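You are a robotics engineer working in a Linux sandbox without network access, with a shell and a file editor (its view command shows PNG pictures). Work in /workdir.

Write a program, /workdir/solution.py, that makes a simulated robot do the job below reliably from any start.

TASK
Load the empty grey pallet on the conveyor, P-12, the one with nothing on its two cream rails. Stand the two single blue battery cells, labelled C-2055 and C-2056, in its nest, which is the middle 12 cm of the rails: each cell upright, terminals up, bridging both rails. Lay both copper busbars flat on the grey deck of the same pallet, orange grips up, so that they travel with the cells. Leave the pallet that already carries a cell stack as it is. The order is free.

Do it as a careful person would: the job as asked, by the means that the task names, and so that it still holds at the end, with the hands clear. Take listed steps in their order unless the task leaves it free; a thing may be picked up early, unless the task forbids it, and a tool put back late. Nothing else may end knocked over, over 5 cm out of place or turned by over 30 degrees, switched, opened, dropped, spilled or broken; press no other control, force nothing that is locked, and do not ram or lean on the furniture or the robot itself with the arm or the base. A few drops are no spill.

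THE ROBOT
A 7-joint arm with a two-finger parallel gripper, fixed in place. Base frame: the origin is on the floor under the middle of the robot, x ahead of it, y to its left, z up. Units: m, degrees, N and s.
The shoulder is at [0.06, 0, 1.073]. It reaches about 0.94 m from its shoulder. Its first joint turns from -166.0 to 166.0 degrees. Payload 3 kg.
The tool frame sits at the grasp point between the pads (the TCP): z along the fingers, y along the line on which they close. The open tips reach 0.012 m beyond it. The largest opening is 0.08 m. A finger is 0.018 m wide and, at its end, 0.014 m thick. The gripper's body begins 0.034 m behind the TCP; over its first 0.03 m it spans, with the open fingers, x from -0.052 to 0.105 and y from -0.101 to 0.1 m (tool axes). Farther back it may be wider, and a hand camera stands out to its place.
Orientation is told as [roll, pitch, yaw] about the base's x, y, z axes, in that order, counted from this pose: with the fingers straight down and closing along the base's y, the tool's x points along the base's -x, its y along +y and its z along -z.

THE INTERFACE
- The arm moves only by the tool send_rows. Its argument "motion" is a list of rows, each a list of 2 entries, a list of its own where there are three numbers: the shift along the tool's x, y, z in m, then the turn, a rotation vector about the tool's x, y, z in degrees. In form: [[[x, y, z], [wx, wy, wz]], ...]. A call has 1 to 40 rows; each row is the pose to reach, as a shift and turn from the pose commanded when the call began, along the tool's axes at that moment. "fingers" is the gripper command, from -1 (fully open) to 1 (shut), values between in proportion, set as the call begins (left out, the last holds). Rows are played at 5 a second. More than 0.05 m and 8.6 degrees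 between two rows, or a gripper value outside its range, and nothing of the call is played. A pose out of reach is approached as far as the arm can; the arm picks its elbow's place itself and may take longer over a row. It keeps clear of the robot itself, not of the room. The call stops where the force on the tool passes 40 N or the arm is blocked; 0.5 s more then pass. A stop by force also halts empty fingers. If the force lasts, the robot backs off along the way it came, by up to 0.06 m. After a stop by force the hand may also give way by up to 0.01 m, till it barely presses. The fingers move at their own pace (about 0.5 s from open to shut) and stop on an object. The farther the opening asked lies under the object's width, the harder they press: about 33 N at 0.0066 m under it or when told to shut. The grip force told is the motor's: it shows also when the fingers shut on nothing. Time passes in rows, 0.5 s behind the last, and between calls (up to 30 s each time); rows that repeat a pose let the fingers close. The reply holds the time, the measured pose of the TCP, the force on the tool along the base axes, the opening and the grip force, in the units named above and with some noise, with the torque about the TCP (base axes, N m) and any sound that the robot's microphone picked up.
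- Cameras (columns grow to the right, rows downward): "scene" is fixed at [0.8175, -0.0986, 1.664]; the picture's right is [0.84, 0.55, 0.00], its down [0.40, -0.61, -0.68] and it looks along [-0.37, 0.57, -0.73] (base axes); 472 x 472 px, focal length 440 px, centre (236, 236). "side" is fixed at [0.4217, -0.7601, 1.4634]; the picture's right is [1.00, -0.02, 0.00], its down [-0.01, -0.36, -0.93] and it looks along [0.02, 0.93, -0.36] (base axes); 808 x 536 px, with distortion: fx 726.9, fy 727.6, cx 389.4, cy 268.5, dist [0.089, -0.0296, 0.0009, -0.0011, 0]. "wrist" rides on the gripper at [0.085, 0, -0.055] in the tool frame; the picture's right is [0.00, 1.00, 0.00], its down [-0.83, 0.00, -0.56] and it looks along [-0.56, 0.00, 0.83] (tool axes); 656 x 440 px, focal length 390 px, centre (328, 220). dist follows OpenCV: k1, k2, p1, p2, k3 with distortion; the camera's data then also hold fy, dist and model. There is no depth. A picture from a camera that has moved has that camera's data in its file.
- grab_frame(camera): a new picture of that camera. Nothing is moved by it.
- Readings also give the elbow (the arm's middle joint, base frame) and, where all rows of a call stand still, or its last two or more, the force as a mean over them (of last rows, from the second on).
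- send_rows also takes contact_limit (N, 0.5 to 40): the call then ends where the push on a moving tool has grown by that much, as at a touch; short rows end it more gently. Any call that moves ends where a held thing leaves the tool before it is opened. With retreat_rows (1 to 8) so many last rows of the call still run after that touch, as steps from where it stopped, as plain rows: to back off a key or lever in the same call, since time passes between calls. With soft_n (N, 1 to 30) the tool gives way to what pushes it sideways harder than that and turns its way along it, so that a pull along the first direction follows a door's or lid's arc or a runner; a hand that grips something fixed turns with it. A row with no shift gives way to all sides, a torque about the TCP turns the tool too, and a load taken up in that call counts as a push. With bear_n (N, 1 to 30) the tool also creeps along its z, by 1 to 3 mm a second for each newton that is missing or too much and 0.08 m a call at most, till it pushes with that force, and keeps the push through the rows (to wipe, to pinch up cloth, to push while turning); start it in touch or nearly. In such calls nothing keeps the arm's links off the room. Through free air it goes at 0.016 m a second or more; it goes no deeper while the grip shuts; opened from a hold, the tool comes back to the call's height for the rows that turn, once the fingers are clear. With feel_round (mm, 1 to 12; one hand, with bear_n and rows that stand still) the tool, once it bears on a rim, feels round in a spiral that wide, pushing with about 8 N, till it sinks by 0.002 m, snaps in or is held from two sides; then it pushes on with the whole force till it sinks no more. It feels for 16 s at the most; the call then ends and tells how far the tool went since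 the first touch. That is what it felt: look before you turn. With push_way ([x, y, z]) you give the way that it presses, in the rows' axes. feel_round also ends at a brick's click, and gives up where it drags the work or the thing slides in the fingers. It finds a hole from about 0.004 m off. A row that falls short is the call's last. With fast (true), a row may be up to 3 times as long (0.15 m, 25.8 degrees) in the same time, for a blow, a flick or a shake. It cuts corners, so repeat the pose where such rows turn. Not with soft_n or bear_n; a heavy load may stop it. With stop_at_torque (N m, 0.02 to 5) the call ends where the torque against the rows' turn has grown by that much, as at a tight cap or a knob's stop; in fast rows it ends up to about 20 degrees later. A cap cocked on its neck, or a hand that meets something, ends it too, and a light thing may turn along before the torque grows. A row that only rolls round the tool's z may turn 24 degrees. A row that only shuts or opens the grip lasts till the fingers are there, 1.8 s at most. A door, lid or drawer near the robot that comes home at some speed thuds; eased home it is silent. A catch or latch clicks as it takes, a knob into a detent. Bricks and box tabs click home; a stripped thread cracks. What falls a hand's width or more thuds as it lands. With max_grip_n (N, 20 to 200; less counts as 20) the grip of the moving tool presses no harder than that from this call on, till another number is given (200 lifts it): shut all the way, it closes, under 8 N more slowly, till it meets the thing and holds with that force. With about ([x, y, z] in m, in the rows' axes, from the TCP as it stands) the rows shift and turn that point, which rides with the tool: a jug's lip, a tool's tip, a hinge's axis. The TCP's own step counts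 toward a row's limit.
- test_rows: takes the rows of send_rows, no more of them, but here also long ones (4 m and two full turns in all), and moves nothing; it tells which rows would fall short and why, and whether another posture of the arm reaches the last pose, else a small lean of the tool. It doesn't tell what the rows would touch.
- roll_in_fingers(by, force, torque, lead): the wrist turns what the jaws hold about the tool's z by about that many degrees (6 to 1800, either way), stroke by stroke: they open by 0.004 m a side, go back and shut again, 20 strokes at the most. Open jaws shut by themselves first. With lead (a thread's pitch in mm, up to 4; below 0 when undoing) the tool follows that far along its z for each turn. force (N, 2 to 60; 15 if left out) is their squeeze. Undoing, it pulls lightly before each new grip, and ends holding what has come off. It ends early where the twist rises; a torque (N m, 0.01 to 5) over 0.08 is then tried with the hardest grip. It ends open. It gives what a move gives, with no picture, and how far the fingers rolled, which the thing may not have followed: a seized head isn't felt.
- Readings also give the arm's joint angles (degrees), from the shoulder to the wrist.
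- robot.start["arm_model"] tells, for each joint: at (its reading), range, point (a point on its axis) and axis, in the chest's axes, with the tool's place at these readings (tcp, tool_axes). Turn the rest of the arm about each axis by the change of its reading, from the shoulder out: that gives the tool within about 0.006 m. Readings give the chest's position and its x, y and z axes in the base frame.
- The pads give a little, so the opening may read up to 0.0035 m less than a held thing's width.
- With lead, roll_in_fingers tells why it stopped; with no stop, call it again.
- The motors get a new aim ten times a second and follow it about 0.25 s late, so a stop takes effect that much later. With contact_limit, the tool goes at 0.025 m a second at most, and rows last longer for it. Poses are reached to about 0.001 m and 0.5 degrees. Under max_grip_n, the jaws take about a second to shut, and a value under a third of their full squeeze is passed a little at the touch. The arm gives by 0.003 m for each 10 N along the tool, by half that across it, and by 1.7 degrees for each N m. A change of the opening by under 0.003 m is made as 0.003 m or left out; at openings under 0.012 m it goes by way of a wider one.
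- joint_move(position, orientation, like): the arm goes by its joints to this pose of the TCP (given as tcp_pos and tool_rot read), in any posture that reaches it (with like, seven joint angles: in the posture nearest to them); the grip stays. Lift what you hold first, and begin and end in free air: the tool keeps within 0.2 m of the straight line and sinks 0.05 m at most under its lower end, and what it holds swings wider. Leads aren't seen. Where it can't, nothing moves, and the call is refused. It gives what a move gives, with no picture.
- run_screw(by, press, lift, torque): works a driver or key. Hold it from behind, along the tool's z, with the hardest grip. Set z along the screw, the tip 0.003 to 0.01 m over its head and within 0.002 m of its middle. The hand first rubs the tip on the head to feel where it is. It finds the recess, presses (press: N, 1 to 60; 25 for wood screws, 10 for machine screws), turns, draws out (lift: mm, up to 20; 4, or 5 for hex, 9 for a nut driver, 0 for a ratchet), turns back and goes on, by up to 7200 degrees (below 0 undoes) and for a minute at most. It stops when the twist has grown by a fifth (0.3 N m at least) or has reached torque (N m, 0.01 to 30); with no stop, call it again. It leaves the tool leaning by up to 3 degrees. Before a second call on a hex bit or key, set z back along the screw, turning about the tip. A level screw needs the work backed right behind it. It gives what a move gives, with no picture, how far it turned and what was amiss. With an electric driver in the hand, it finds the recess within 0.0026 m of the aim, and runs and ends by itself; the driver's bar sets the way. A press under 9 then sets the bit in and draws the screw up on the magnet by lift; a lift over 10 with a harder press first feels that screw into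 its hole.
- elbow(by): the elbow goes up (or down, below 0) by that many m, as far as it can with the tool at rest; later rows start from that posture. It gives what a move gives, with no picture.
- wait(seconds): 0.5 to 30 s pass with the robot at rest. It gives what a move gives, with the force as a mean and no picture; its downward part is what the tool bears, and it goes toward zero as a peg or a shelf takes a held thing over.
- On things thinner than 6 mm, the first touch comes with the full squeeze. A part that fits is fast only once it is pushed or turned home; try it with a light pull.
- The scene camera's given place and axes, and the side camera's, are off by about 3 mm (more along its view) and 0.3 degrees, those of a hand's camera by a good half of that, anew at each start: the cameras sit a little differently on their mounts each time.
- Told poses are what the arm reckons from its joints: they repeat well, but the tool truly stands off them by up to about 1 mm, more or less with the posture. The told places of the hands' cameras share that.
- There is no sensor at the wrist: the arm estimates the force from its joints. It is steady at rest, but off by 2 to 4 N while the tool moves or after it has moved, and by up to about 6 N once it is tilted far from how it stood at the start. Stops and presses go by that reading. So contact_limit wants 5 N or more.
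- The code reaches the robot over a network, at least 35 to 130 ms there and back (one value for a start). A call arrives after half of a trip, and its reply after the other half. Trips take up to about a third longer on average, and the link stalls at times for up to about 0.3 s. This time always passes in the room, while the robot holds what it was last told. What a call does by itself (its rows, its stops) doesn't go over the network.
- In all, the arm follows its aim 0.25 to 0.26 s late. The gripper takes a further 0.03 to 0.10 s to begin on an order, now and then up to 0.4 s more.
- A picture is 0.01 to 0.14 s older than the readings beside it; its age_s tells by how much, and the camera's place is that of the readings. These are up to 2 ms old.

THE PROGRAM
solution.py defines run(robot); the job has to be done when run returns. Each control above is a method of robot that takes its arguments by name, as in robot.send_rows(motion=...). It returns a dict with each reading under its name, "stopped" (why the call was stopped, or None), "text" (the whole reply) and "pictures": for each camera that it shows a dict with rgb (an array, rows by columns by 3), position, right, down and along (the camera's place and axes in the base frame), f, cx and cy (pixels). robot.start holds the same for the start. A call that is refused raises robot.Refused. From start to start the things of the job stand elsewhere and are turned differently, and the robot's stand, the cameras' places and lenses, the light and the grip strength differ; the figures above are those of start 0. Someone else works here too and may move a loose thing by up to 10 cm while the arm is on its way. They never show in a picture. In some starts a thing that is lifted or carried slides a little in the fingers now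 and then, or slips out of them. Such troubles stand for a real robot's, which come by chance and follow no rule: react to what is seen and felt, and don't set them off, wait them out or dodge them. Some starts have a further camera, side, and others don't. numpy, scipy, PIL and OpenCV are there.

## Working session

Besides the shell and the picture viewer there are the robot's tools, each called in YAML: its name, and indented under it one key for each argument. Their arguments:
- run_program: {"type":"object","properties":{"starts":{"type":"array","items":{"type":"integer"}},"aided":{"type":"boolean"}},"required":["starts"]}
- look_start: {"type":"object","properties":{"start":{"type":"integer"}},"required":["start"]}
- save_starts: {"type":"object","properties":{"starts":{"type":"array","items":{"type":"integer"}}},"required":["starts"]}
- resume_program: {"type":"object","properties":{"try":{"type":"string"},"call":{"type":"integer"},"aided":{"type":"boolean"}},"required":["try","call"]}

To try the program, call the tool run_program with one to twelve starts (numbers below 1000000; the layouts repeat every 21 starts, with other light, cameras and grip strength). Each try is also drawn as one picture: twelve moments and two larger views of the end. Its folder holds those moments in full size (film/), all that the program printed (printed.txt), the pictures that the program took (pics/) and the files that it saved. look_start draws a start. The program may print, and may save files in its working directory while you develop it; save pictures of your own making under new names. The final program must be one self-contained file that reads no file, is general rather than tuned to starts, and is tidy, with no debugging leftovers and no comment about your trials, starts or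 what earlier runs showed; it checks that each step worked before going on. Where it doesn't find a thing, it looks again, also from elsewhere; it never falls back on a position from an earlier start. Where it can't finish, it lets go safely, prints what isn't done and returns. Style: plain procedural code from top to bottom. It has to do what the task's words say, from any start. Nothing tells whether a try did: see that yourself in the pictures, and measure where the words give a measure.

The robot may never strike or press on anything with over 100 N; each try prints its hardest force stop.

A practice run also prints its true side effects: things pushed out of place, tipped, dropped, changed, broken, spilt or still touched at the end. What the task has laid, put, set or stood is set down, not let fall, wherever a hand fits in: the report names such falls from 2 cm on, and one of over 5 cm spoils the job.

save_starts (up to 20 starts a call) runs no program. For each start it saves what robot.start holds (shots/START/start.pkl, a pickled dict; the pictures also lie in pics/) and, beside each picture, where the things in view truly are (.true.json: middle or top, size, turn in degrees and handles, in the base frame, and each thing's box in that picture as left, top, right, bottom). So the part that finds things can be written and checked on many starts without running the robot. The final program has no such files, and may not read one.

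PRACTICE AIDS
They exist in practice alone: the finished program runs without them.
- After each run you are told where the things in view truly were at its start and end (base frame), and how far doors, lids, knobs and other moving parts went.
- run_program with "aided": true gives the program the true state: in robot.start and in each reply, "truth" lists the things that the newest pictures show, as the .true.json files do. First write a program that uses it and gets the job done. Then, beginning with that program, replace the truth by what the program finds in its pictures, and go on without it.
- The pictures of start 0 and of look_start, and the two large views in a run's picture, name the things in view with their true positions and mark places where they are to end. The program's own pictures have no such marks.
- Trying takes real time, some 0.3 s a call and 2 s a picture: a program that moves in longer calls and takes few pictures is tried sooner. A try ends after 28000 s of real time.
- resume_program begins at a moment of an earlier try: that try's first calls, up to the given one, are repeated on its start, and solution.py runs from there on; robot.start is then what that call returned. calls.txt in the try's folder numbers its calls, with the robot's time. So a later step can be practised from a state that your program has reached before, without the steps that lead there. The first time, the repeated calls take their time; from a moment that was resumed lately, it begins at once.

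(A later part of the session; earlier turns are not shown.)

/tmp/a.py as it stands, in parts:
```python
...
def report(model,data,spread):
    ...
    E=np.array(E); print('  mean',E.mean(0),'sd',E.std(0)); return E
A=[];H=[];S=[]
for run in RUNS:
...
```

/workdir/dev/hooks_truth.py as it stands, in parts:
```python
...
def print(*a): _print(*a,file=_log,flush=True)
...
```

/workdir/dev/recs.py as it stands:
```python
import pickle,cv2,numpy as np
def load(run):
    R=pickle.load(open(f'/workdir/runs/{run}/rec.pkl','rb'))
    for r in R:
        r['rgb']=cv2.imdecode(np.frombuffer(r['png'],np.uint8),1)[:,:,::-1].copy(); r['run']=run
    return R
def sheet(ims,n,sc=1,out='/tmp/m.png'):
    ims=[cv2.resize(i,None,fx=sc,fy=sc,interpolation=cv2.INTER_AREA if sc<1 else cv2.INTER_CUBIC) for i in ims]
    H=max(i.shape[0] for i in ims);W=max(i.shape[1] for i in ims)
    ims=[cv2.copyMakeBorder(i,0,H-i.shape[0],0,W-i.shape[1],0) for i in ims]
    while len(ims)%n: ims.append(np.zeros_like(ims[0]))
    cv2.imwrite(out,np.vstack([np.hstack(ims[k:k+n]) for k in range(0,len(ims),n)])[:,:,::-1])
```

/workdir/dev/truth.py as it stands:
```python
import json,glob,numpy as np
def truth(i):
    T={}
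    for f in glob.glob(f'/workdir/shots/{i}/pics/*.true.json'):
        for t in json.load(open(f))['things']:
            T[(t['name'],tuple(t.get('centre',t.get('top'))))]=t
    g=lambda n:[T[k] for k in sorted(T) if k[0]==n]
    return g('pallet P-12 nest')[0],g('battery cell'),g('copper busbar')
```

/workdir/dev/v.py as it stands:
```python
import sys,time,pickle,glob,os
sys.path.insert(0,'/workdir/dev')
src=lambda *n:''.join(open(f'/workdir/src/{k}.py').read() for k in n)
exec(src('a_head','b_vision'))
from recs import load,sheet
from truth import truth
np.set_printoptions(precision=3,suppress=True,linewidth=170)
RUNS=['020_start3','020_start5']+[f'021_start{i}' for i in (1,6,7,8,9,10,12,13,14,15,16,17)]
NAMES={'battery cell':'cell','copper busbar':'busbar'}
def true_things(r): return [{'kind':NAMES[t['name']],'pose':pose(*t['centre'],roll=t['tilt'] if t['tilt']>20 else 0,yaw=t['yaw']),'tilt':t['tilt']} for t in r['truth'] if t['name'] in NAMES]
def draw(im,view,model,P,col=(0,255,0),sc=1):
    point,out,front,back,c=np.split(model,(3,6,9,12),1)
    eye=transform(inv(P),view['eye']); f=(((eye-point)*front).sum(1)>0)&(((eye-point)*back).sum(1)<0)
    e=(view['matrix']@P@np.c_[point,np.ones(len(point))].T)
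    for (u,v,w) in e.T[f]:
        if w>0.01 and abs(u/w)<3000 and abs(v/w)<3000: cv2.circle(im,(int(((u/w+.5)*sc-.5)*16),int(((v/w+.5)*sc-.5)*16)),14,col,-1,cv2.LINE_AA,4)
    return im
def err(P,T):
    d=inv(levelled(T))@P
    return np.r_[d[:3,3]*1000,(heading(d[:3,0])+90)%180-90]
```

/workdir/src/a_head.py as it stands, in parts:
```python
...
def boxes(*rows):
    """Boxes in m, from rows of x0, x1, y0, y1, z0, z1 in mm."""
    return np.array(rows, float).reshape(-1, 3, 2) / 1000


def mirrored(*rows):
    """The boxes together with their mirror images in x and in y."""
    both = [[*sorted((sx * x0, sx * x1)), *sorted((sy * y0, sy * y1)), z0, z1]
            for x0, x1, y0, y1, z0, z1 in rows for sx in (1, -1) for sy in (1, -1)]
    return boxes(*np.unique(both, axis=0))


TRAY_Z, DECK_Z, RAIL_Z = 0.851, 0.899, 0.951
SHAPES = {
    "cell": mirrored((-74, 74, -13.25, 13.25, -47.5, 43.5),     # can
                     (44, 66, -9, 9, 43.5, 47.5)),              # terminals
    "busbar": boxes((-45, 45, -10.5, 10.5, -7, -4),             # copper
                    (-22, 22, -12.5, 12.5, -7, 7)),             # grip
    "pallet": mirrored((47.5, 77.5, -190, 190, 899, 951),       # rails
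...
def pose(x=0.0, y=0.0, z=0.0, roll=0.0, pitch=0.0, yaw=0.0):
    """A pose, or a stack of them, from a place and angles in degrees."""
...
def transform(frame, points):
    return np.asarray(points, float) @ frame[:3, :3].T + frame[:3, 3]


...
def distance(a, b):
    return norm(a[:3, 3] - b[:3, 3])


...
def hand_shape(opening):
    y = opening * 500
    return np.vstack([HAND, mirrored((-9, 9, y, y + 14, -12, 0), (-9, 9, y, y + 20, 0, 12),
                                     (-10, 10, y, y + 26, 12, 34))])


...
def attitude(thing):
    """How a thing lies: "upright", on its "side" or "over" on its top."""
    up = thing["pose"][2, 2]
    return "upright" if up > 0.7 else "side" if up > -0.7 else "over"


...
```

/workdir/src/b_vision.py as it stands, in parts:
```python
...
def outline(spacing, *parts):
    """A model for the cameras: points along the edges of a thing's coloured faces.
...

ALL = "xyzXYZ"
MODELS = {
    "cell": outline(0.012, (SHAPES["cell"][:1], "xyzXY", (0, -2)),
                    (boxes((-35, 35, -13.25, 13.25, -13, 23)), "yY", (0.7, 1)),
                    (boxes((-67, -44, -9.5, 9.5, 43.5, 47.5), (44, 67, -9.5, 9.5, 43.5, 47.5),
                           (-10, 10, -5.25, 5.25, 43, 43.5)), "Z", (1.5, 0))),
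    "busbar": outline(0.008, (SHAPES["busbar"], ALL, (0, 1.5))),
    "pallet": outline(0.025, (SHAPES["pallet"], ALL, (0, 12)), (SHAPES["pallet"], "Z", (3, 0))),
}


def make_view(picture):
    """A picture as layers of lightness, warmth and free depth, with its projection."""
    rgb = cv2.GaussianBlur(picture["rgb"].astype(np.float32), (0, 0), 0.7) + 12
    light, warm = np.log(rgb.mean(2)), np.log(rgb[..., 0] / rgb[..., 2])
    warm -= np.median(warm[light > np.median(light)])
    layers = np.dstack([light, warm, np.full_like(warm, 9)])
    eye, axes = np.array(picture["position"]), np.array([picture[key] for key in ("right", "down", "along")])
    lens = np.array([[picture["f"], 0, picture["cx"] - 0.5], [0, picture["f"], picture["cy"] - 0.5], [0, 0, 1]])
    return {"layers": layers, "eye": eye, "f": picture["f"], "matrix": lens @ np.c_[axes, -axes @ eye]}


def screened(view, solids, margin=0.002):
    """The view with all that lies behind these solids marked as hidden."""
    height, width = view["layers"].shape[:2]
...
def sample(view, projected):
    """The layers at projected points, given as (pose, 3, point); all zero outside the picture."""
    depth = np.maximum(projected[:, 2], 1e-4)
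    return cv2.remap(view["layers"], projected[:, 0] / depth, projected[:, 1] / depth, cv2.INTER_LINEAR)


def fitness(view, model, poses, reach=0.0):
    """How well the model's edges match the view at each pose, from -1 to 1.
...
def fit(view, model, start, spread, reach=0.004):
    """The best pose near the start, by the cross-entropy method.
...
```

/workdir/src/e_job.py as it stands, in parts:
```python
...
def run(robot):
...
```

View /tmp/m.png

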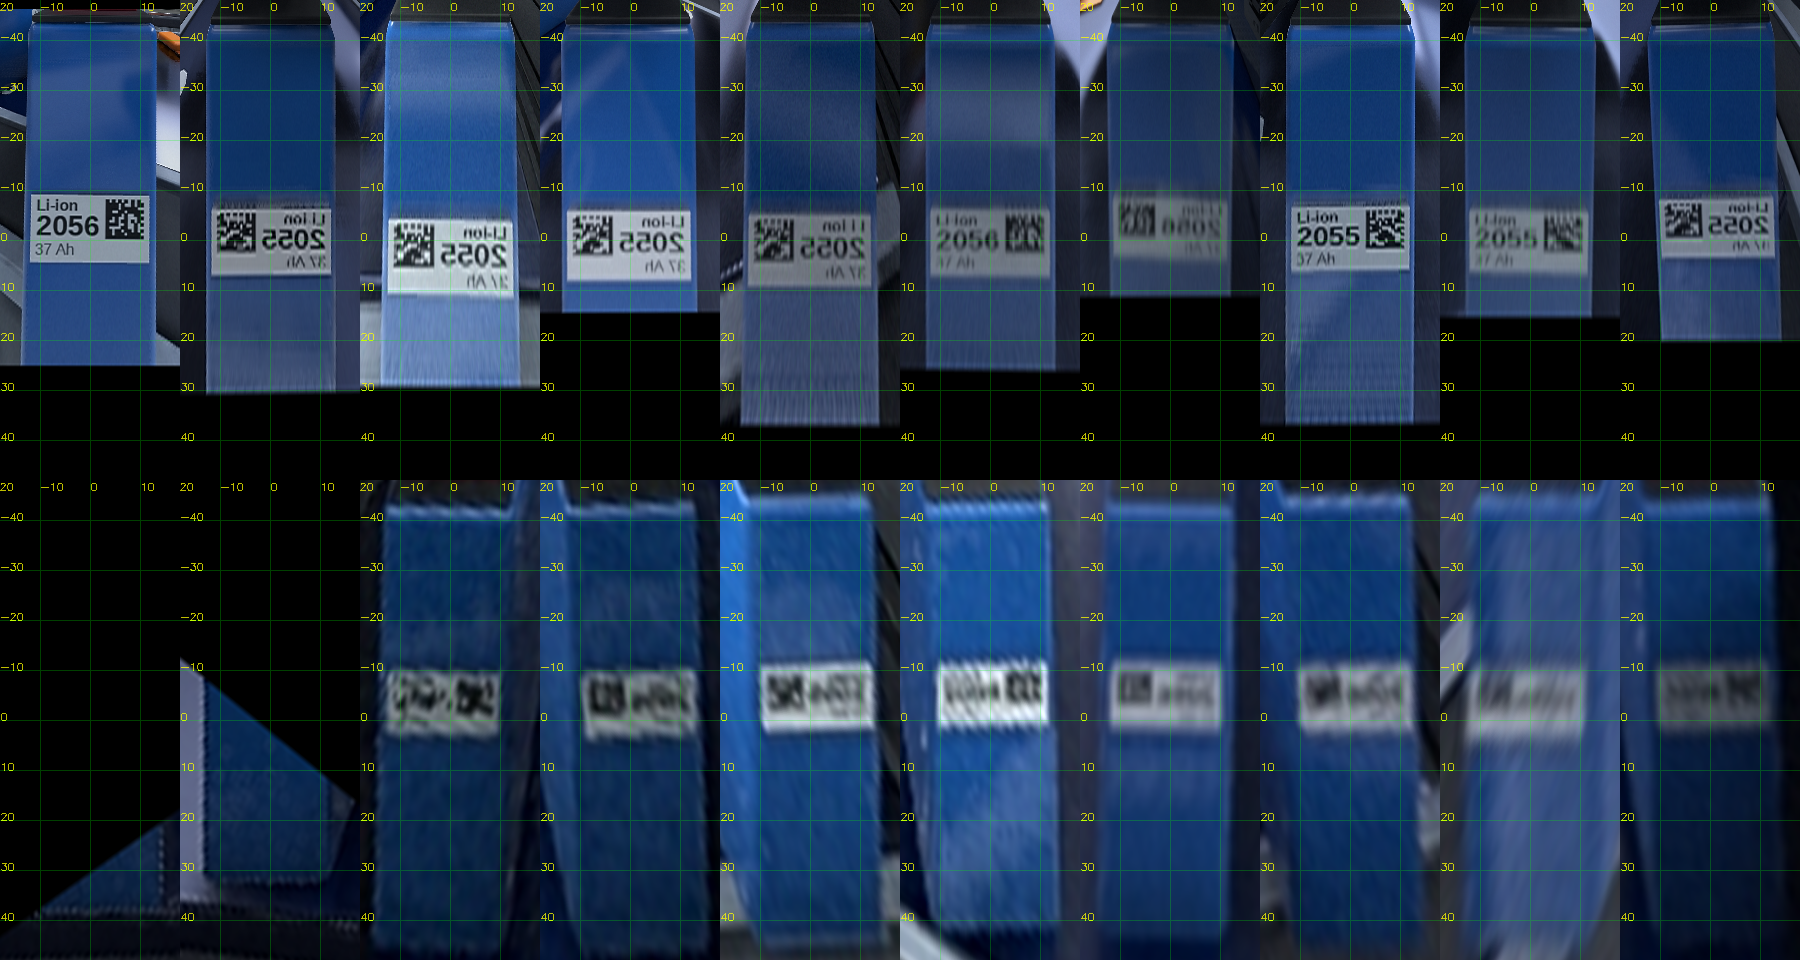

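```bash
cd /workdir && python - <<'E'
s=open('/tmp/a.py').read()
open('/tmp/cal.py','w').write(s[:s.index('A=[];H=[]')]+"A,H,S=pickle.load(open('/tmp/sets.pkl','rb'))\n")
E
cat > /tmp/b.py <<'E'
exec(open('/tmp/cal.py').read())
for lx,lz,top in ((74,0,43.5),(74.4,0,43.5),(74.4,0,43),(74.4,-1,43)):
  M=outline(0.008, (boxes((-74,74,-13.1,13.1,-47.5,top)), "xyzXY", (0, -2)),
      (boxes((-35.5, 35.5, -13.25, 13.25, -13, 23)), "yY", (0.7, 1)),
      (boxes((-lx, lx, -11.3, 11.3, -1.5+lz, 10.5+lz)), "xX", (0.7, 1)),
      (boxes((-66, -44, -9, 9, 43.5, 47.5), (44, 66, -9, 9, 43.5, 47.5),(-10, 10, -5, 5, 43, 43.5)), "Z", (1.5, 0)))
  print('hand',lx,lz,top,len(M));E=report(M,H,(0.003,0.002,0.003,0.3,1.5,0.3,0))
  sg=np.array([np.sign(transform(inv(P0),r['position'])[0]) for r,P0,T in H]); print((E[:,4]*sg).round(1),(E[:,4]*sg).mean())
E
python /tmp/b.py
```

```text
hand 74 0 43.5 326
   ('x44.0in', 'fz', '[1.5 0. ]') 72 [0.   0.05 0.1 ]
   ('x66.0', 'fz', '[1.5 0. ]') 84 [0.1  0.3  0.45]
   ('x74.0', 'y13.1', 'fx', '[ 0. -2.]') 324 [-0.6  -0.3  -0.15]
   ('y11.3', 'fx', '[0.7 1. ]') 136 [0.05 0.4  0.65]
   ('y9.0', 'fz', '[1.5 0. ]') 164 [0.   0.05 0.1 ]
   ('z-1.5', 'fx', '[0.7 1. ]') 41 [-0.45  0.15  1.75]
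   ('z10.5', 'fx', '[0.7 1. ]') 57 [-2.4  -0.6   0.25]
   ('z43.5', 'fx', '[ 0. -2.]') 87 [-0.27  0.    0.25]
  mean [-0.211 -0.22   0.14   0.121 -0.237  0.224] sd [1.561 1.595 2.256 0.311 0.948 0.035]
[ 1.8 -0.4  0.6 -0.1 -1.2 -1.1  0.6  0.2  0.7  1.3 -0.   0.6  0.3  0.6 -1.1 -0.2 -0.3  1.3 -0.5  0.8 -1.1 -0.2  1.3  0.  -0.9 -0.9 -0.9 -0.6 -1.2  2.8] 0.07529160818418092
hand 74.4 0 43.5 326
   ('x44.0in', 'fz', '[1.5 0. ]') 72 [-0.05  0.05  0.05]
   ('x66.0', 'fz', '[1.5 0. ]') 84 [0.2 0.3 0.4]
   ('x74.0', 'y13.1', 'fx', '[ 0. -2.]') 338 [-0.55 -0.3  -0.2 ]
   ('y11.3', 'fx', '[0.7 1. ]') 169 [0.05 0.1  0.25]
   ('y9.0', 'fz', '[1.5 0. ]') 167 [0.   0.05 0.1 ]
   ('z-1.5', 'fx', '[0.7 1. ]') 62 [1.28 1.85 2.1 ]
   ('z10.5', 'fx', '[0.7 1. ]') 85 [-1.25 -0.95 -0.45]
   ('z43.5', 'fx', '[ 0. -2.]') 87 [-0.3   0.    0.25]
  mean [-0.123 -0.182  0.433  0.085 -0.114  0.247] sd [1.517 1.648 2.087 0.301 0.88  0.043]
[ 1.2 -0.5 -0.7 -0.9 -1.3 -0.9  1.   0.4 -0.4  1.1  0.   0.7  0.3  0.7 -1.2  0.2 -0.6  0.2 -0.9  0.8 -1.1 -0.2  0.7  0.1 -0.8 -0.8 -0.9 -1.2 -1.2  2.1] -0.12515124967764948
hand 74.4 0 43 326
   ('x44.0in', 'fz', '[1.5 0. ]') 72 [-0.05  0.    0.05]
   ('x66.0', 'fz', '[1.5 0. ]') 84 [0.2  0.35 0.61]
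   ('x74.0', 'y13.1', 'fx', '[ 0. -2.]') 327 [-0.5  -0.3  -0.15]
   ('y11.3', 'fx', '[0.7 1. ]') 171 [0.   0.1  0.25]
   ('y9.0', 'fz', '[1.5 0. ]') 169 [0.   0.05 0.15]
   ('z-1.5', 'fx', '[0.7 1. ]') 64 [0.73 1.7  1.91]
   ('z10.5', 'fx', '[0.7 1. ]') 86 [-1.3  -0.95 -0.31]
   ('z43.0', 'fx', '[ 0. -2.]') 86 [-0.2   0.15  0.94]
  mean [-0.157 -0.276  0.18   0.031 -0.164  0.255] sd [1.521 1.663 2.066 0.286 0.993 0.043]
[ 2.2 -0.1 -0.5  0.5 -1.1 -0.6  0.9  0.4  0.8  0.2  0.5  1.   0.3  0.5 -1.   0.1 -0.5  1.2 -1.2  0.6 -1.   0.4  1.8 -0.3 -0.8 -1.1 -0.8 -0.8 -0.7  2.8] 0.12070760562224842
hand 74.4 -1 43 326
   ('x44.0in', 'fz', '[1.5 0. ]') 72 [-0.05  0.    0.05]
   ('x66.0', 'fz', '[1.5 0. ]') 84 [0.25 0.35 0.65]
   ('x74.0', 'y13.1', 'fx', '[ 0. -2.]') 334 [-0.5  -0.25 -0.15]
   ('y11.3', 'fx', '[0.7 1. ]') 171 [0.05 0.1  0.35]
   ('y9.0', 'fz', '[1.5 0. ]') 167 [0.   0.05 0.15]
   ('z-2.5', 'fx', '[0.7 1. ]') 81 [0.4  0.85 1.2 ]
   ('z43.0', 'fx', '[ 0. -2.]') 86 [-0.24  0.1   0.89]
   ('z9.5', 'fx', '[0.7 1. ]') 87 [-0.3   0.    0.25]
  mean [-0.119 -0.213  0.275  0.105 -0.173  0.257] sd [1.524 1.708 1.914 0.288 0.844 0.047]
[ 1.1 -0.  -0.5  0.6 -1.1 -0.6  0.9  0.4  0.7 -0.3  0.4  1.   0.4  0.6 -1.1  0.1 -0.5  0.7 -1.2  0.7 -1.   0.2  1.8  0.6 -0.7 -0.6 -0.8 -1.3 -0.7  1.9] 0.0577452834435847
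```

```bash
cd /workdir && python - <<'E'
s=open('src/b_vision.py').read()
a=s.index('ALL = "xyzXYZ"'); b=s.index('def make_view')
s=s[:a]+'''ALL = "xyzXYZ"
RAILS = mirrored((47.5, 77.5, -190, 190, 899, 951))
MODELS = {
    "cell": outline(0.012,
                    (mirrored((-73.8, 73.8, -13, 13, -47.5, 43)), "xyzXY", (0, -2)),    # blue can
                    (mirrored((-35.5, 35.5, -13, 13, -13, 23)), "yY", (0.7, 1)),        # labels
                    (mirrored((-74.2, 74.2, -11.3, 11.3, -3.2, 9.5)), "xX", (0.7, 1)),
                    (mirrored((44, 66.2, -9, 9, 43, 47.5)), "Z", (1.5, 0)),             # terminals
                    (mirrored((-10.2, 10.2, -5.2, 5.2, 43, 43.5)), "Z", (1.5, 0))),     # vent
    "busbar": outline(0.008, (SHAPES["busbar"], ALL, (0, 1.5))),
    "rails": outline(0.05, (RAILS, ALL, (0, 12)), (RAILS, "Z", (2, 0))),
    "pallet": outline(0.025, (SHAPES["pallet"], ALL, (0, 12)), (SHAPES["pallet"], "Z", (3, 0))),
}

# The ways a thing comes to rest: its roll, and the height of its middle.
RESTS = {"cell": [(0, 0.0475), (90, 0.01325), (-90, 0.01325)],
         "busbar": [(0, 0.007), (90, 0.0125), (-90, 0.0125), (180, 0.007)]}

# Where things may rest: x and y ranges in the pallet's frame, and the height.
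SUPPORTS = [((-0.24, 0.14), (-0.88, -0.25), TRAY_Z), ((-0.12, 0.12), (-0.23, 0.21), DECK_Z),
            ((-0.08, 0.08), (-0.19, 0.19), RAIL_Z)]


'''+s[b:]
s+='''def grid(*ranges):
    return [values.ravel() for values in np.meshgrid(*ranges)]


def sample_at(view, points):
    """The layers where these points of the room appear."""
    projected = (view["matrix"][:, :3] @ points.T + view["matrix"][:, 3:]).astype(np.float32)
    return np.concatenate([sample(view, projected[None, :, first:first + 30000])[0]
                           for first in range(0, len(points), 30000)])


'''
open('src/b_vision.py','w').write(s)
E
cat > /tmp/b.py <<'E'
exec(open('/workdir/dev/v.py').read())
print({k:len(m) for k,m in MODELS.items()})
def sweep(view, model, poses, reach, count):
    for points, keep in ((50, 3000), (len(model), 300)):
        thin=model[np.random.default_rng(0).permutation(len(model))[:points]]
        scores = [fitness(view, thin, poses[first:first + 2000], reach) for first in range(0, len(poses), 2000)]
        poses = poses[np.argsort(-np.concatenate(scores))[:keep]]
    best = []
    for candidate in poses:
        if all(distance(candidate, other) > 4 * reach or abs(candidate[:3, 0] @ other[:3, 0]) < 0.95 for other in best):
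            best.append(candidate)
    return best[:count]
def cands(v,pallet,kind):
    spots=np.vstack([transform(pallet,np.transpose(grid(np.arange(*xs,0.006),np.arange(*ys,0.006),z))) for xs,ys,z in SUPPORTS])
    out=[]
    for roll,h in RESTS[kind][:2]:
        s=spots+(0,0,h); L=sample_at(v,s)
        s=s[(L[:,2]>0)&((L[:,1]>0.6)|(kind=='cell'))]
        if not len(s): continue
        turns=pose(roll=roll,yaw=np.arange(0,360 if roll else 180,6.)).astype(np.float32)
        P=np.repeat(turns[None],len(s),0); P[...,:3,3]=s[:,None]
        for c in sweep(v,MODELS[kind],P.reshape(-1,4,4),0.005,4):
            F=fit(v,MODELS[kind],c.astype(float),(0.003,0.003,0,1.5,1.5,3,0.003))
            out.append((fitness(v,MODELS[kind],F[None],0.0015)[0],F))
    return sorted(out,key=lambda p:-p[0])
import multiprocessing as mp
def work(run):
    txt=''
    R=load(run)
    for k,r in enumerate(R):
        if r['tag']!='survey' or k not in (0,1,5,len(R)-1,len(R)-2,11,12): continue
        v=screened(make_view(r),[(r['hand'],hand_shape(0.08))]); t=time.time(); TT=true_things(r)
        for kind in ('cell','busbar'):
            C=cands(v,r['pallet'],kind); s=''; used=[]
            for sc,F in C:
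                m=[i for i,T in enumerate(TT) if T['kind']==kind and distance(T['pose'],F)<0.012]
                if m and m[0] not in used:
                    used.append(m[0]); s+=' [%.2f %s %s/%d]'%(sc,err(F,TT[m[0]]['pose']).round().astype(int),attitude({'pose':F})[0],TT[m[0]]['tilt'])
                elif m: s+=' d%.2f%s'%(sc,attitude({'pose':F})[0])
                else: s+=' %.2f'%sc
            txt+=f"{run[4:]} {k} {kind} miss={sum(T['kind']==kind for T in TT)-len(used)} {s[:150]}\n"
        txt=txt[:-1]+' t%.1f\n'%(time.time()-t)
    return txt
with mp.Pool(2) as p:
    for t in p.imap(work,RUNS[2:10]): print(t,end='')
E
OMP_NUM_THREADS=1 OPENBLAS_NUM_THREADS=1 python /tmp/b.py
```

```text
{'cell': 250, 'busbar': 212, 'rails': 268, 'pallet': 1252}
start1 0 cell miss=2  0.14 0.13 0.12 0.11 0.11 0.10 0.09 0.08
start1 0 busbar miss=2  t2.2
start1 1 cell miss=0  [0.56 [ 3  0  0 -1] u/1] [0.50 [-5  0 -1  0] u/1] 0.27 0.23 0.22 0.20 0.18 0.15
start1 1 busbar miss=0  [0.75 [ 7  0 -3 -1] u/0] [0.74 [-1 -3 -3 -1] u/2] d0.53s d0.50u 0.48 0.46 d0.43s 0.37 t2.8
start1 12 cell miss=0  [0.78 [-2 -2  1  0] u/0] [0.57 [2 2 1 0] u/0] 0.29 0.28 0.22 0.21 0.21 0.18
start1 12 busbar miss=2  0.25 0.17 0.17 0.16 0.14 0.14 0.14 0.13 t2.2
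start1 30 cell miss=0  [0.78 [-2 -1  1  0] u/0] [0.57 [2 2 1 0] u/0] 0.27 0.25 0.25 0.21 0.21 0.19
start1 30 busbar miss=0  [0.62 [-1 -5 -7  0] u/0] [0.59 [ 0 -3 -5  0] u/0] 0.39 d0.39s d0.37s 0.31 d0.22u 0.19 t2.5
start6 0 cell miss=2  0.18 0.15 0.13 0.12 0.11 0.10 0.10 0.09
start6 0 busbar miss=2  t2.1
start6 1 cell miss=0  [0.58 [-2 -1 -1  0] u/1] [0.56 [ 3 -3  1  1] u/0] 0.27 0.22 0.21 0.19 0.19 0.17
start6 1 busbar miss=0  [0.57 [ 0  1 -4  1] u/1] d0.55u [0.53 [-1 -5 -7 -2] u/0] d0.53s d0.50u d0.45s d0.43s d0.38s t2.3
start6 12 cell miss=0  [0.76 [ 0 -1 -1  0] u/0] [0.57 [ 0  0 -1  0] u/0] 0.30 0.30 0.22 0.20 0.18 0.18
start6 12 busbar miss=2  0.34 0.31 0.21 0.19 0.16 0.14 0.13 0.11 t2.1
start6 30 cell miss=0  [0.74 [ 0 -1 -1  0] u/0] [0.57 [ 0  0 -1  0] u/0] 0.30 0.28 0.28 0.26 0.26 0.22
start6 30 busbar miss=0  [0.58 [-1 -2 -6  1] u/0] [0.58 [ 1  3 -9  1] u/0] 0.41 d0.40s 0.40 d0.36s 0.30 0.29 t2.1
start7 0 cell miss=2  0.17 0.16 0.16 0.14 0.12 0.11 0.11 0.08
start7 0 busbar miss=2  t2.1
start7 1 cell miss=0  [0.65 [ 2 -2  0  0] u/0] [0.59 [ 1  0  2 -1] u/0] 0.26 0.26 0.23 0.22 0.20 0.18
start7 1 busbar miss=0  [0.65 [ 1  3 -1  0] u/2] [0.63 [-5  2 -1  0] u/2] 0.49 d0.47s 0.45 d0.36s 0.32 0.30 t2.4
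start7 5 cell miss=0  [0.65 [ 2 -2  0  0] u/0] [0.59 [-2 -2  5  1] u/0] 0.23 0.22 0.21 0.20 0.19 0.18
start7 5 busbar miss=0  [0.67 [ 1  3 -1  0] u/2] [0.63 [-5  2 -2  0] u/2] 0.49 d0.48s 0.46 d0.37s 0.33 0.29 t2.3
start7 11 cell miss=1  [0.67 [ 1 -3  1  0] u/0] 0.26 0.24 0.23 0.17 0.17 0.14 0.12
start7 11 busbar miss=0  [0.66 [ 1  3 -1  0] u/2] [0.64 [-5  3 -1  0] u/2] 0.50 d0.47s 0.46 d0.36s 0.33 0.30 t2.4
start7 31 cell miss=0  [0.77 [-2 -2  2  0] u/0] [0.56 [-2 -2  3  0] u/0] 0.29 0.26 0.23 0.22 0.17 0.15
start7 31 busbar miss=0  [0.65 [ 5  1 -6  0] u/0] [0.63 [-5  0 -4  0] u/0] d0.47s 0.43 0.41 d0.39s 0.33 0.23 t2.0
start8 0 cell miss=2  0.14 0.14 0.13 0.13 0.12 0.11 0.11 0.10
start8 0 busbar miss=2  t2.0
start8 1 cell miss=0  [0.59 [1 0 1 0] u/2] [0.51 [ 2 -2 -2  0] u/1] 0.24 0.24 0.24 0.20 0.18 0.15
start8 1 busbar miss=0  [0.70 [ 2 -3 -6  1] u/2] [0.58 [ 0  4  0 -1] u/6] d0.55u d0.51s d0.46s d0.44s 0.42 0.39 t2.7
start8 11 cell miss=1  [0.55 [ 2 -2 -2  0] u/1] 0.26 0.21 0.20 0.17 0.17 0.17 0.17
start8 11 busbar miss=0  [0.70 [ 2 -3 -6  1] u/2] [0.56 [ 0  5 -1  0] u/6] d0.55s d0.55u d0.51u d0.47s d0.46s d0.44s t2.5
start8 28 cell miss=1  [0.73 [ 2 -2 -1  0] u/0] 0.28 0.27 0.26 0.23 0.22 0.20 0.19
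start8 28 busbar miss=0  [0.66 [ 2  5 -8  0] u/0] [0.65 [-2 -3 -5  0] u/0] d0.49s 0.43 0.41 0.39 d0.36s d0.25u t2.2
start9 0 cell miss=2  0.13 0.12 0.11 0.11 0.10 0.08 0.07 0.05
start9 0 busbar miss=2  t1.9
start9 1 cell miss=1  [0.64 [3 0 3 0] u/0] 0.37 0.29 0.23 0.19 0.18 0.16 0.15
start9 1 busbar miss=0  [0.68 [ 3  1 -2  1] u/1] [0.68 [-1 -2 -3 -1] u/1] d0.64s d0.54s 0.43 d0.42s 0.38 0.34 t2.3
start9 12 cell miss=0  [0.73 [-1  1  0  0] u/0] [0.55 [0 1 0 0] u/0] 0.31 0.26 0.23 0.23 0.19 0.18
start9 12 busbar miss=2  0.41 0.33 0.31 0.23 0.23 0.18 0.17 0.17 t2.1
start9 30 cell miss=0  [0.73 [0 1 0 0] u/0] [0.53 [0 1 0 0] u/0] 0.29 0.25 0.25 0.24 0.20 0.19
start9 30 busbar miss=0  [0.67 [ 3  2 -5  0] u/0] [0.67 [-3 -3 -7  0] u/0] 0.48 d0.47s d0.45s 0.39 0.35 0.31 t2.3
start10 0 cell miss=2  0.15 0.14 0.13 0.12 0.10 0.10 0.08 0.08
start10 0 busbar miss=2  t1.9
start10 1 cell miss=0  [0.65 [-2  3  0  0] u/5] [0.57 [-2 -1  2  1] u/0] 0.32 0.26 0.25 0.22 0.22 0.20
start10 1 busbar miss=0  [0.66 [-1  0 -3 -1] u/2] 0.50 [0.48 [-3  1 -5 -2] u/0] 0.45 d0.42s d0.38s 0.37 0.33 t2.5
start10 12 cell miss=0  [0.74 [ 0  0 -2  0] u/0] [0.53 [-1  0 -2  0] u/0] 0.38 0.29 0.28 0.21 0.21 0.19
start10 12 busbar miss=2  t1.9
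start10 28 cell miss=0  [0.74 [ 0  0 -2  0] u/0] [0.54 [-1  0 -1  0] u/0] 0.38 0.28 0.26 0.22 0.20 0.20
start10 28 busbar miss=0  [0.62 [ 2  0 -3  1] u/0] [0.59 [-1 -1 -7  0] u/0] d0.41s d0.38s 0.37 0.37 0.35 0.24 t2.3
start12 0 cell miss=2  0.15 0.12 0.12 0.09 0.09 0.08 0.08 0.08
start12 0 busbar miss=2  t1.9
start12 1 cell miss=0  [0.50 [-1 -1  3  0] u/1] [0.46 [ 0 -2  1  0] u/1] 0.29 0.26 0.25 0.20 0.17 0.17
start12 1 busbar miss=0  [0.67 [ 1  2 -4  0] u/0] [0.59 [-5 -1 -2 -1] u/2] d0.58s d0.46s 0.46 d0.42s 0.40 0.34 t2.5
start12 12 cell miss=0  [0.69 [-2  0  4  0] u/0] [0.49 [-1  0  4  0] u/0] 0.26 0.25 0.21 0.20 0.20 0.16
start12 12 busbar miss=2  t1.9
start12 33 cell miss=0  [0.69 [-2  0  4  0] u/0] [0.50 [-1  0  3  0] u/0] 0.28 0.27 0.25 0.24 0.21 0.19
start12 33 busbar miss=0  [0.62 [-2  0 -3  0] u/0] [0.60 [ 3  2 -6  0] u/0] d0.45s d0.39s 0.33 0.33 0.30 0.23 t2.2
start13 0 cell miss=2  0.13 0.13 0.12 0.12 0.10 0.09 0.09 0.07
start13 0 busbar miss=2  t1.8
start13 1 cell miss=0  [0.68 [-4 -4  2  1] u/0] [0.54 [4 2 0 0] u/1] 0.23 0.22 0.21 0.20 0.19 0.18
start13 1 busbar miss=0  [0.73 [-9  1 -6 -1] u/0] [0.73 [ 2 -2 -1  1] u/2] d0.66s d0.50s 0.47 0.43 0.39 0.38 t2.4
start13 12 cell miss=0  [0.75 [-1 -1  3  0] u/0] [0.58 [1 1 3 0] u/0] 0.29 0.22 0.22 0.20 0.19 0.17
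start13 12 busbar miss=2  0.34 0.25 0.20 0.17 0.13 0.12 0.11 0.10 t2.1
start13 22 cell miss=0  [0.75 [-2 -1  2  0] u/0] [0.58 [1 1 3 0] u/0] 0.26 0.23 0.20 0.19 0.18 0.18
start13 22 busbar miss=1  [0.69 [-1 -5 -6  0] u/0] d0.48s 0.48 0.43 0.40 0.38 0.36 0.36 t2.0
start13 23 cell miss=2  0.18 0.17 0.17 0.17 0.15 0.13 0.13 0.12
start13 23 busbar miss=1  [0.61 [-6 -1 -2 -1] s/90] 0.42 0.38 0.38 0.32 d0.31s d0.27u 0.24 t1.8
```

```bash
cd /workdir && cat > /tmp/b.py <<'E'
exec(open('/tmp/cal.py').read())
ims=[];B=[]
for run in RUNS:
    R=load(run)
    for k,r in enumerate(R):
        C=[t for t in true_things(r) if t['kind']=='busbar']
        if not C: continue
        T=min(C,key=lambda t:distance(t['pose'],r['hand']))
        if r['tag']=='approach' and R[min(k+1,len(R)-1)].get('kind')=='busbar': B.append((r,T['pose'],T['pose'],'a'))
        elif r['tag']=='check_hold' and r['kind']=='busbar': B.append((r,T['pose'],T['pose'],'h'))
        elif r['tag']=='survey' and k in (1,len(R)-1): B+=[(r,t['pose'],t['pose'],'s') for t in C]
pickle.dump(B,open('/tmp/bus.pkl','wb'))
def crop(r,F,n=0.06):
    v=make_view(r); e=v['matrix']@F[:,3]; u,w=e[:2]/e[2]; h=int(n*390/e[2]); sc=230/h
    im=cv2.resize(r['rgb'],None,fx=sc,fy=sc,interpolation=cv2.INTER_CUBIC); draw(im,v,MODELS['busbar'],F,sc=sc)
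    im=cv2.copyMakeBorder(im,400,400,400,400,0); x,y=int(u*sc)+400,int(w*sc)+400
    return im[y-230:y+230,x-230:x+230]
for tag,step in (('a',7),('h',19),('s',11)):
    for r,P,T,_ in [b for b in B if b[3]==tag][::step][:4]:
        v=screened(make_view(r),[(r['hand'],hand_shape(r['opening']))]); F=fit(v,MODELS['busbar'],P,(0.003,0.003,0,1,1,2,0)); print(tag,err(F,T),fitness(v,MODELS['busbar'],F[None]))
        ims.append(crop(r,F))
sheet(ims,4,1)
E
python /tmp/b.py
```

```text
a [-1.31   2.958  0.     0.865] [0.425]
a [-0.266 -1.667  0.     0.718] [0.329]
a [-0.004  0.098  0.     1.165] [0.423]
a [ 0.832 -0.848  0.    -0.421] [0.392]
h [-0.916  4.503  0.    -0.233] [0.296]
h [-0.781 -2.95   0.    -0.211] [0.366]
h [0.705 1.717 0.    1.143] [0.209]
h [ 1.663  5.345  0.    -1.096] [0.226]
s [ 0.     0.001  0.    -0.001] [0.]
s [ 1.093 -1.807  0.     1.179] [0.43]
s [-0.381  1.778  0.     1.261] [0.462]
s [-3.034  0.632  0.    -0.825] [0.519]Traceback (most recent call last):
  File "/tmp/b.py", line 22, in <module>
    sheet(ims,4,1)
    ~~~~~^^^^^^^^^
  File "/workdir/dev/recs.py", line 8, in sheet
    ims=[cv2.resize(i,None,fx=sc,fy=sc,interpolation=cv2.INTER_AREA if sc<1 else cv2.INTER_CUBIC) for i in ims]
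         ~~~~~~~~~~^^^^^^^^^^^^^^^^^^^^^^^^^^^^^^^^^^^^^^^^^^^^^^^^^^^^^^^^^^^^^^^^^^^^^^^^^^^^^^
cv2.error: OpenCV(4.12.0) /io/opencv/modules/imgproc/src/resize.cpp:4208: error: (-215:Assertion failed) !ssize.empty() in function 'resize'
```

View /tmp/m.png

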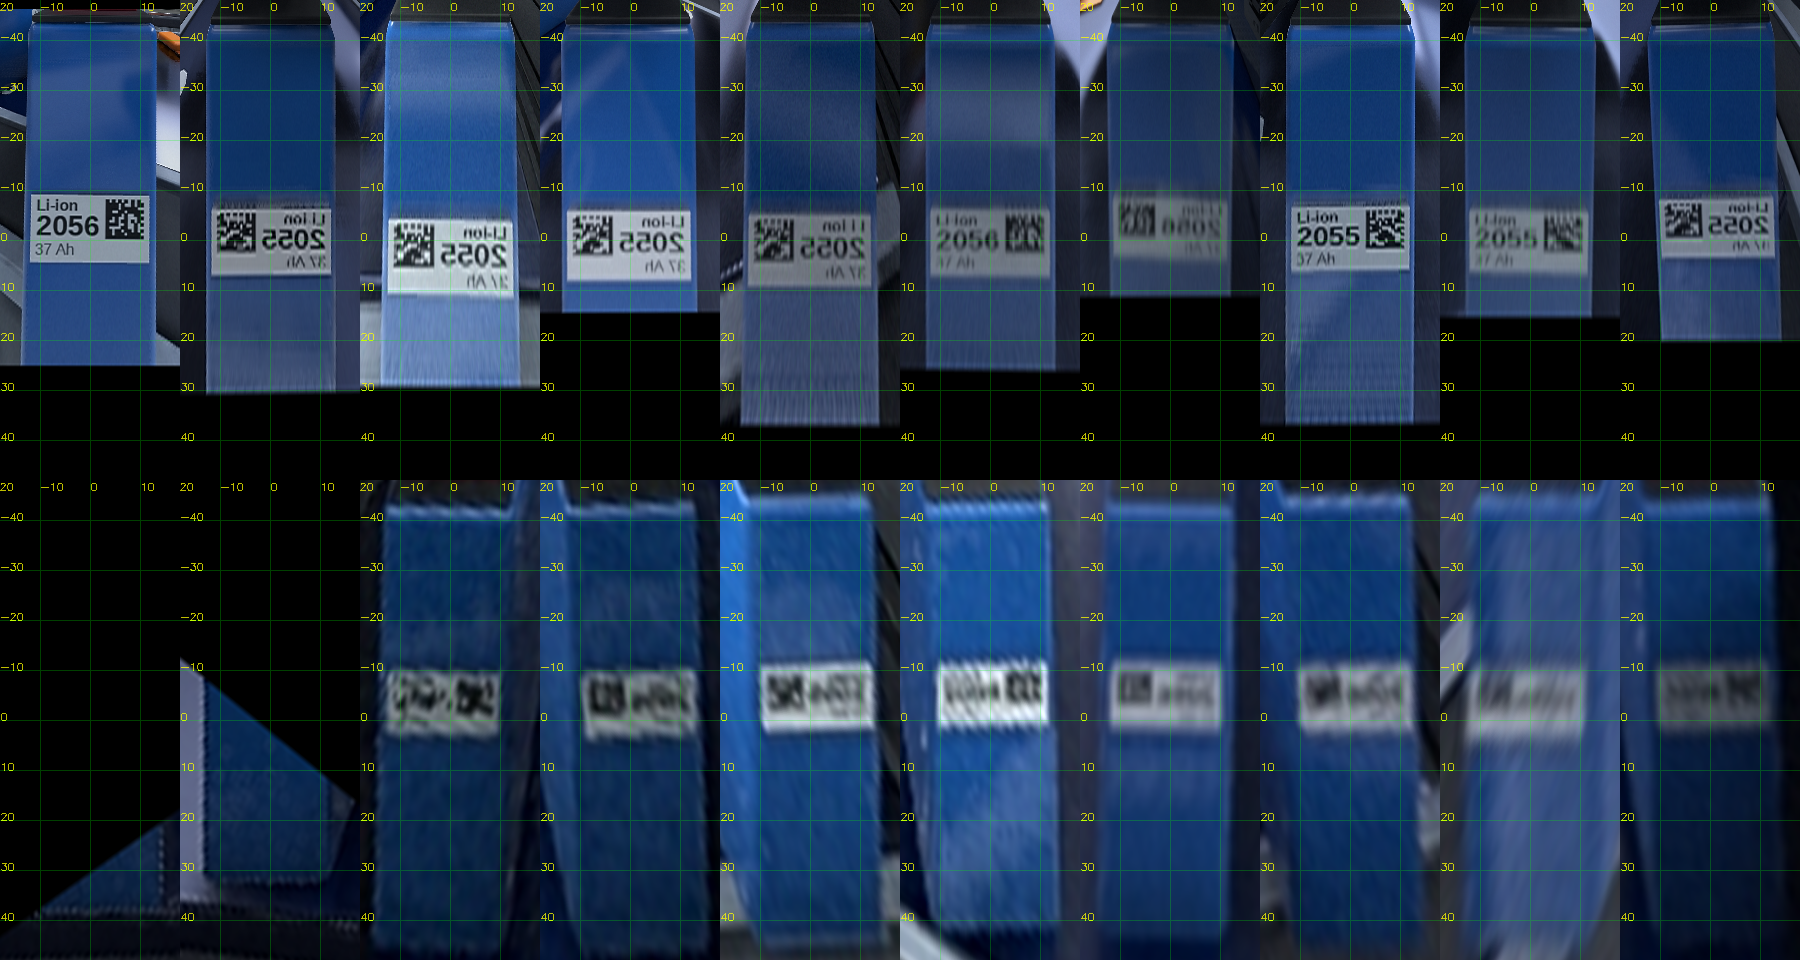

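```bash
cd /workdir && sed -i "s/        ims.append(crop(r,F))/        c=crop(r,F)\n        if c.shape==(460,460,3): ims.append(c)/" /tmp/b.py && python /tmp/b.py >/dev/null
```

```text
(no output)
```

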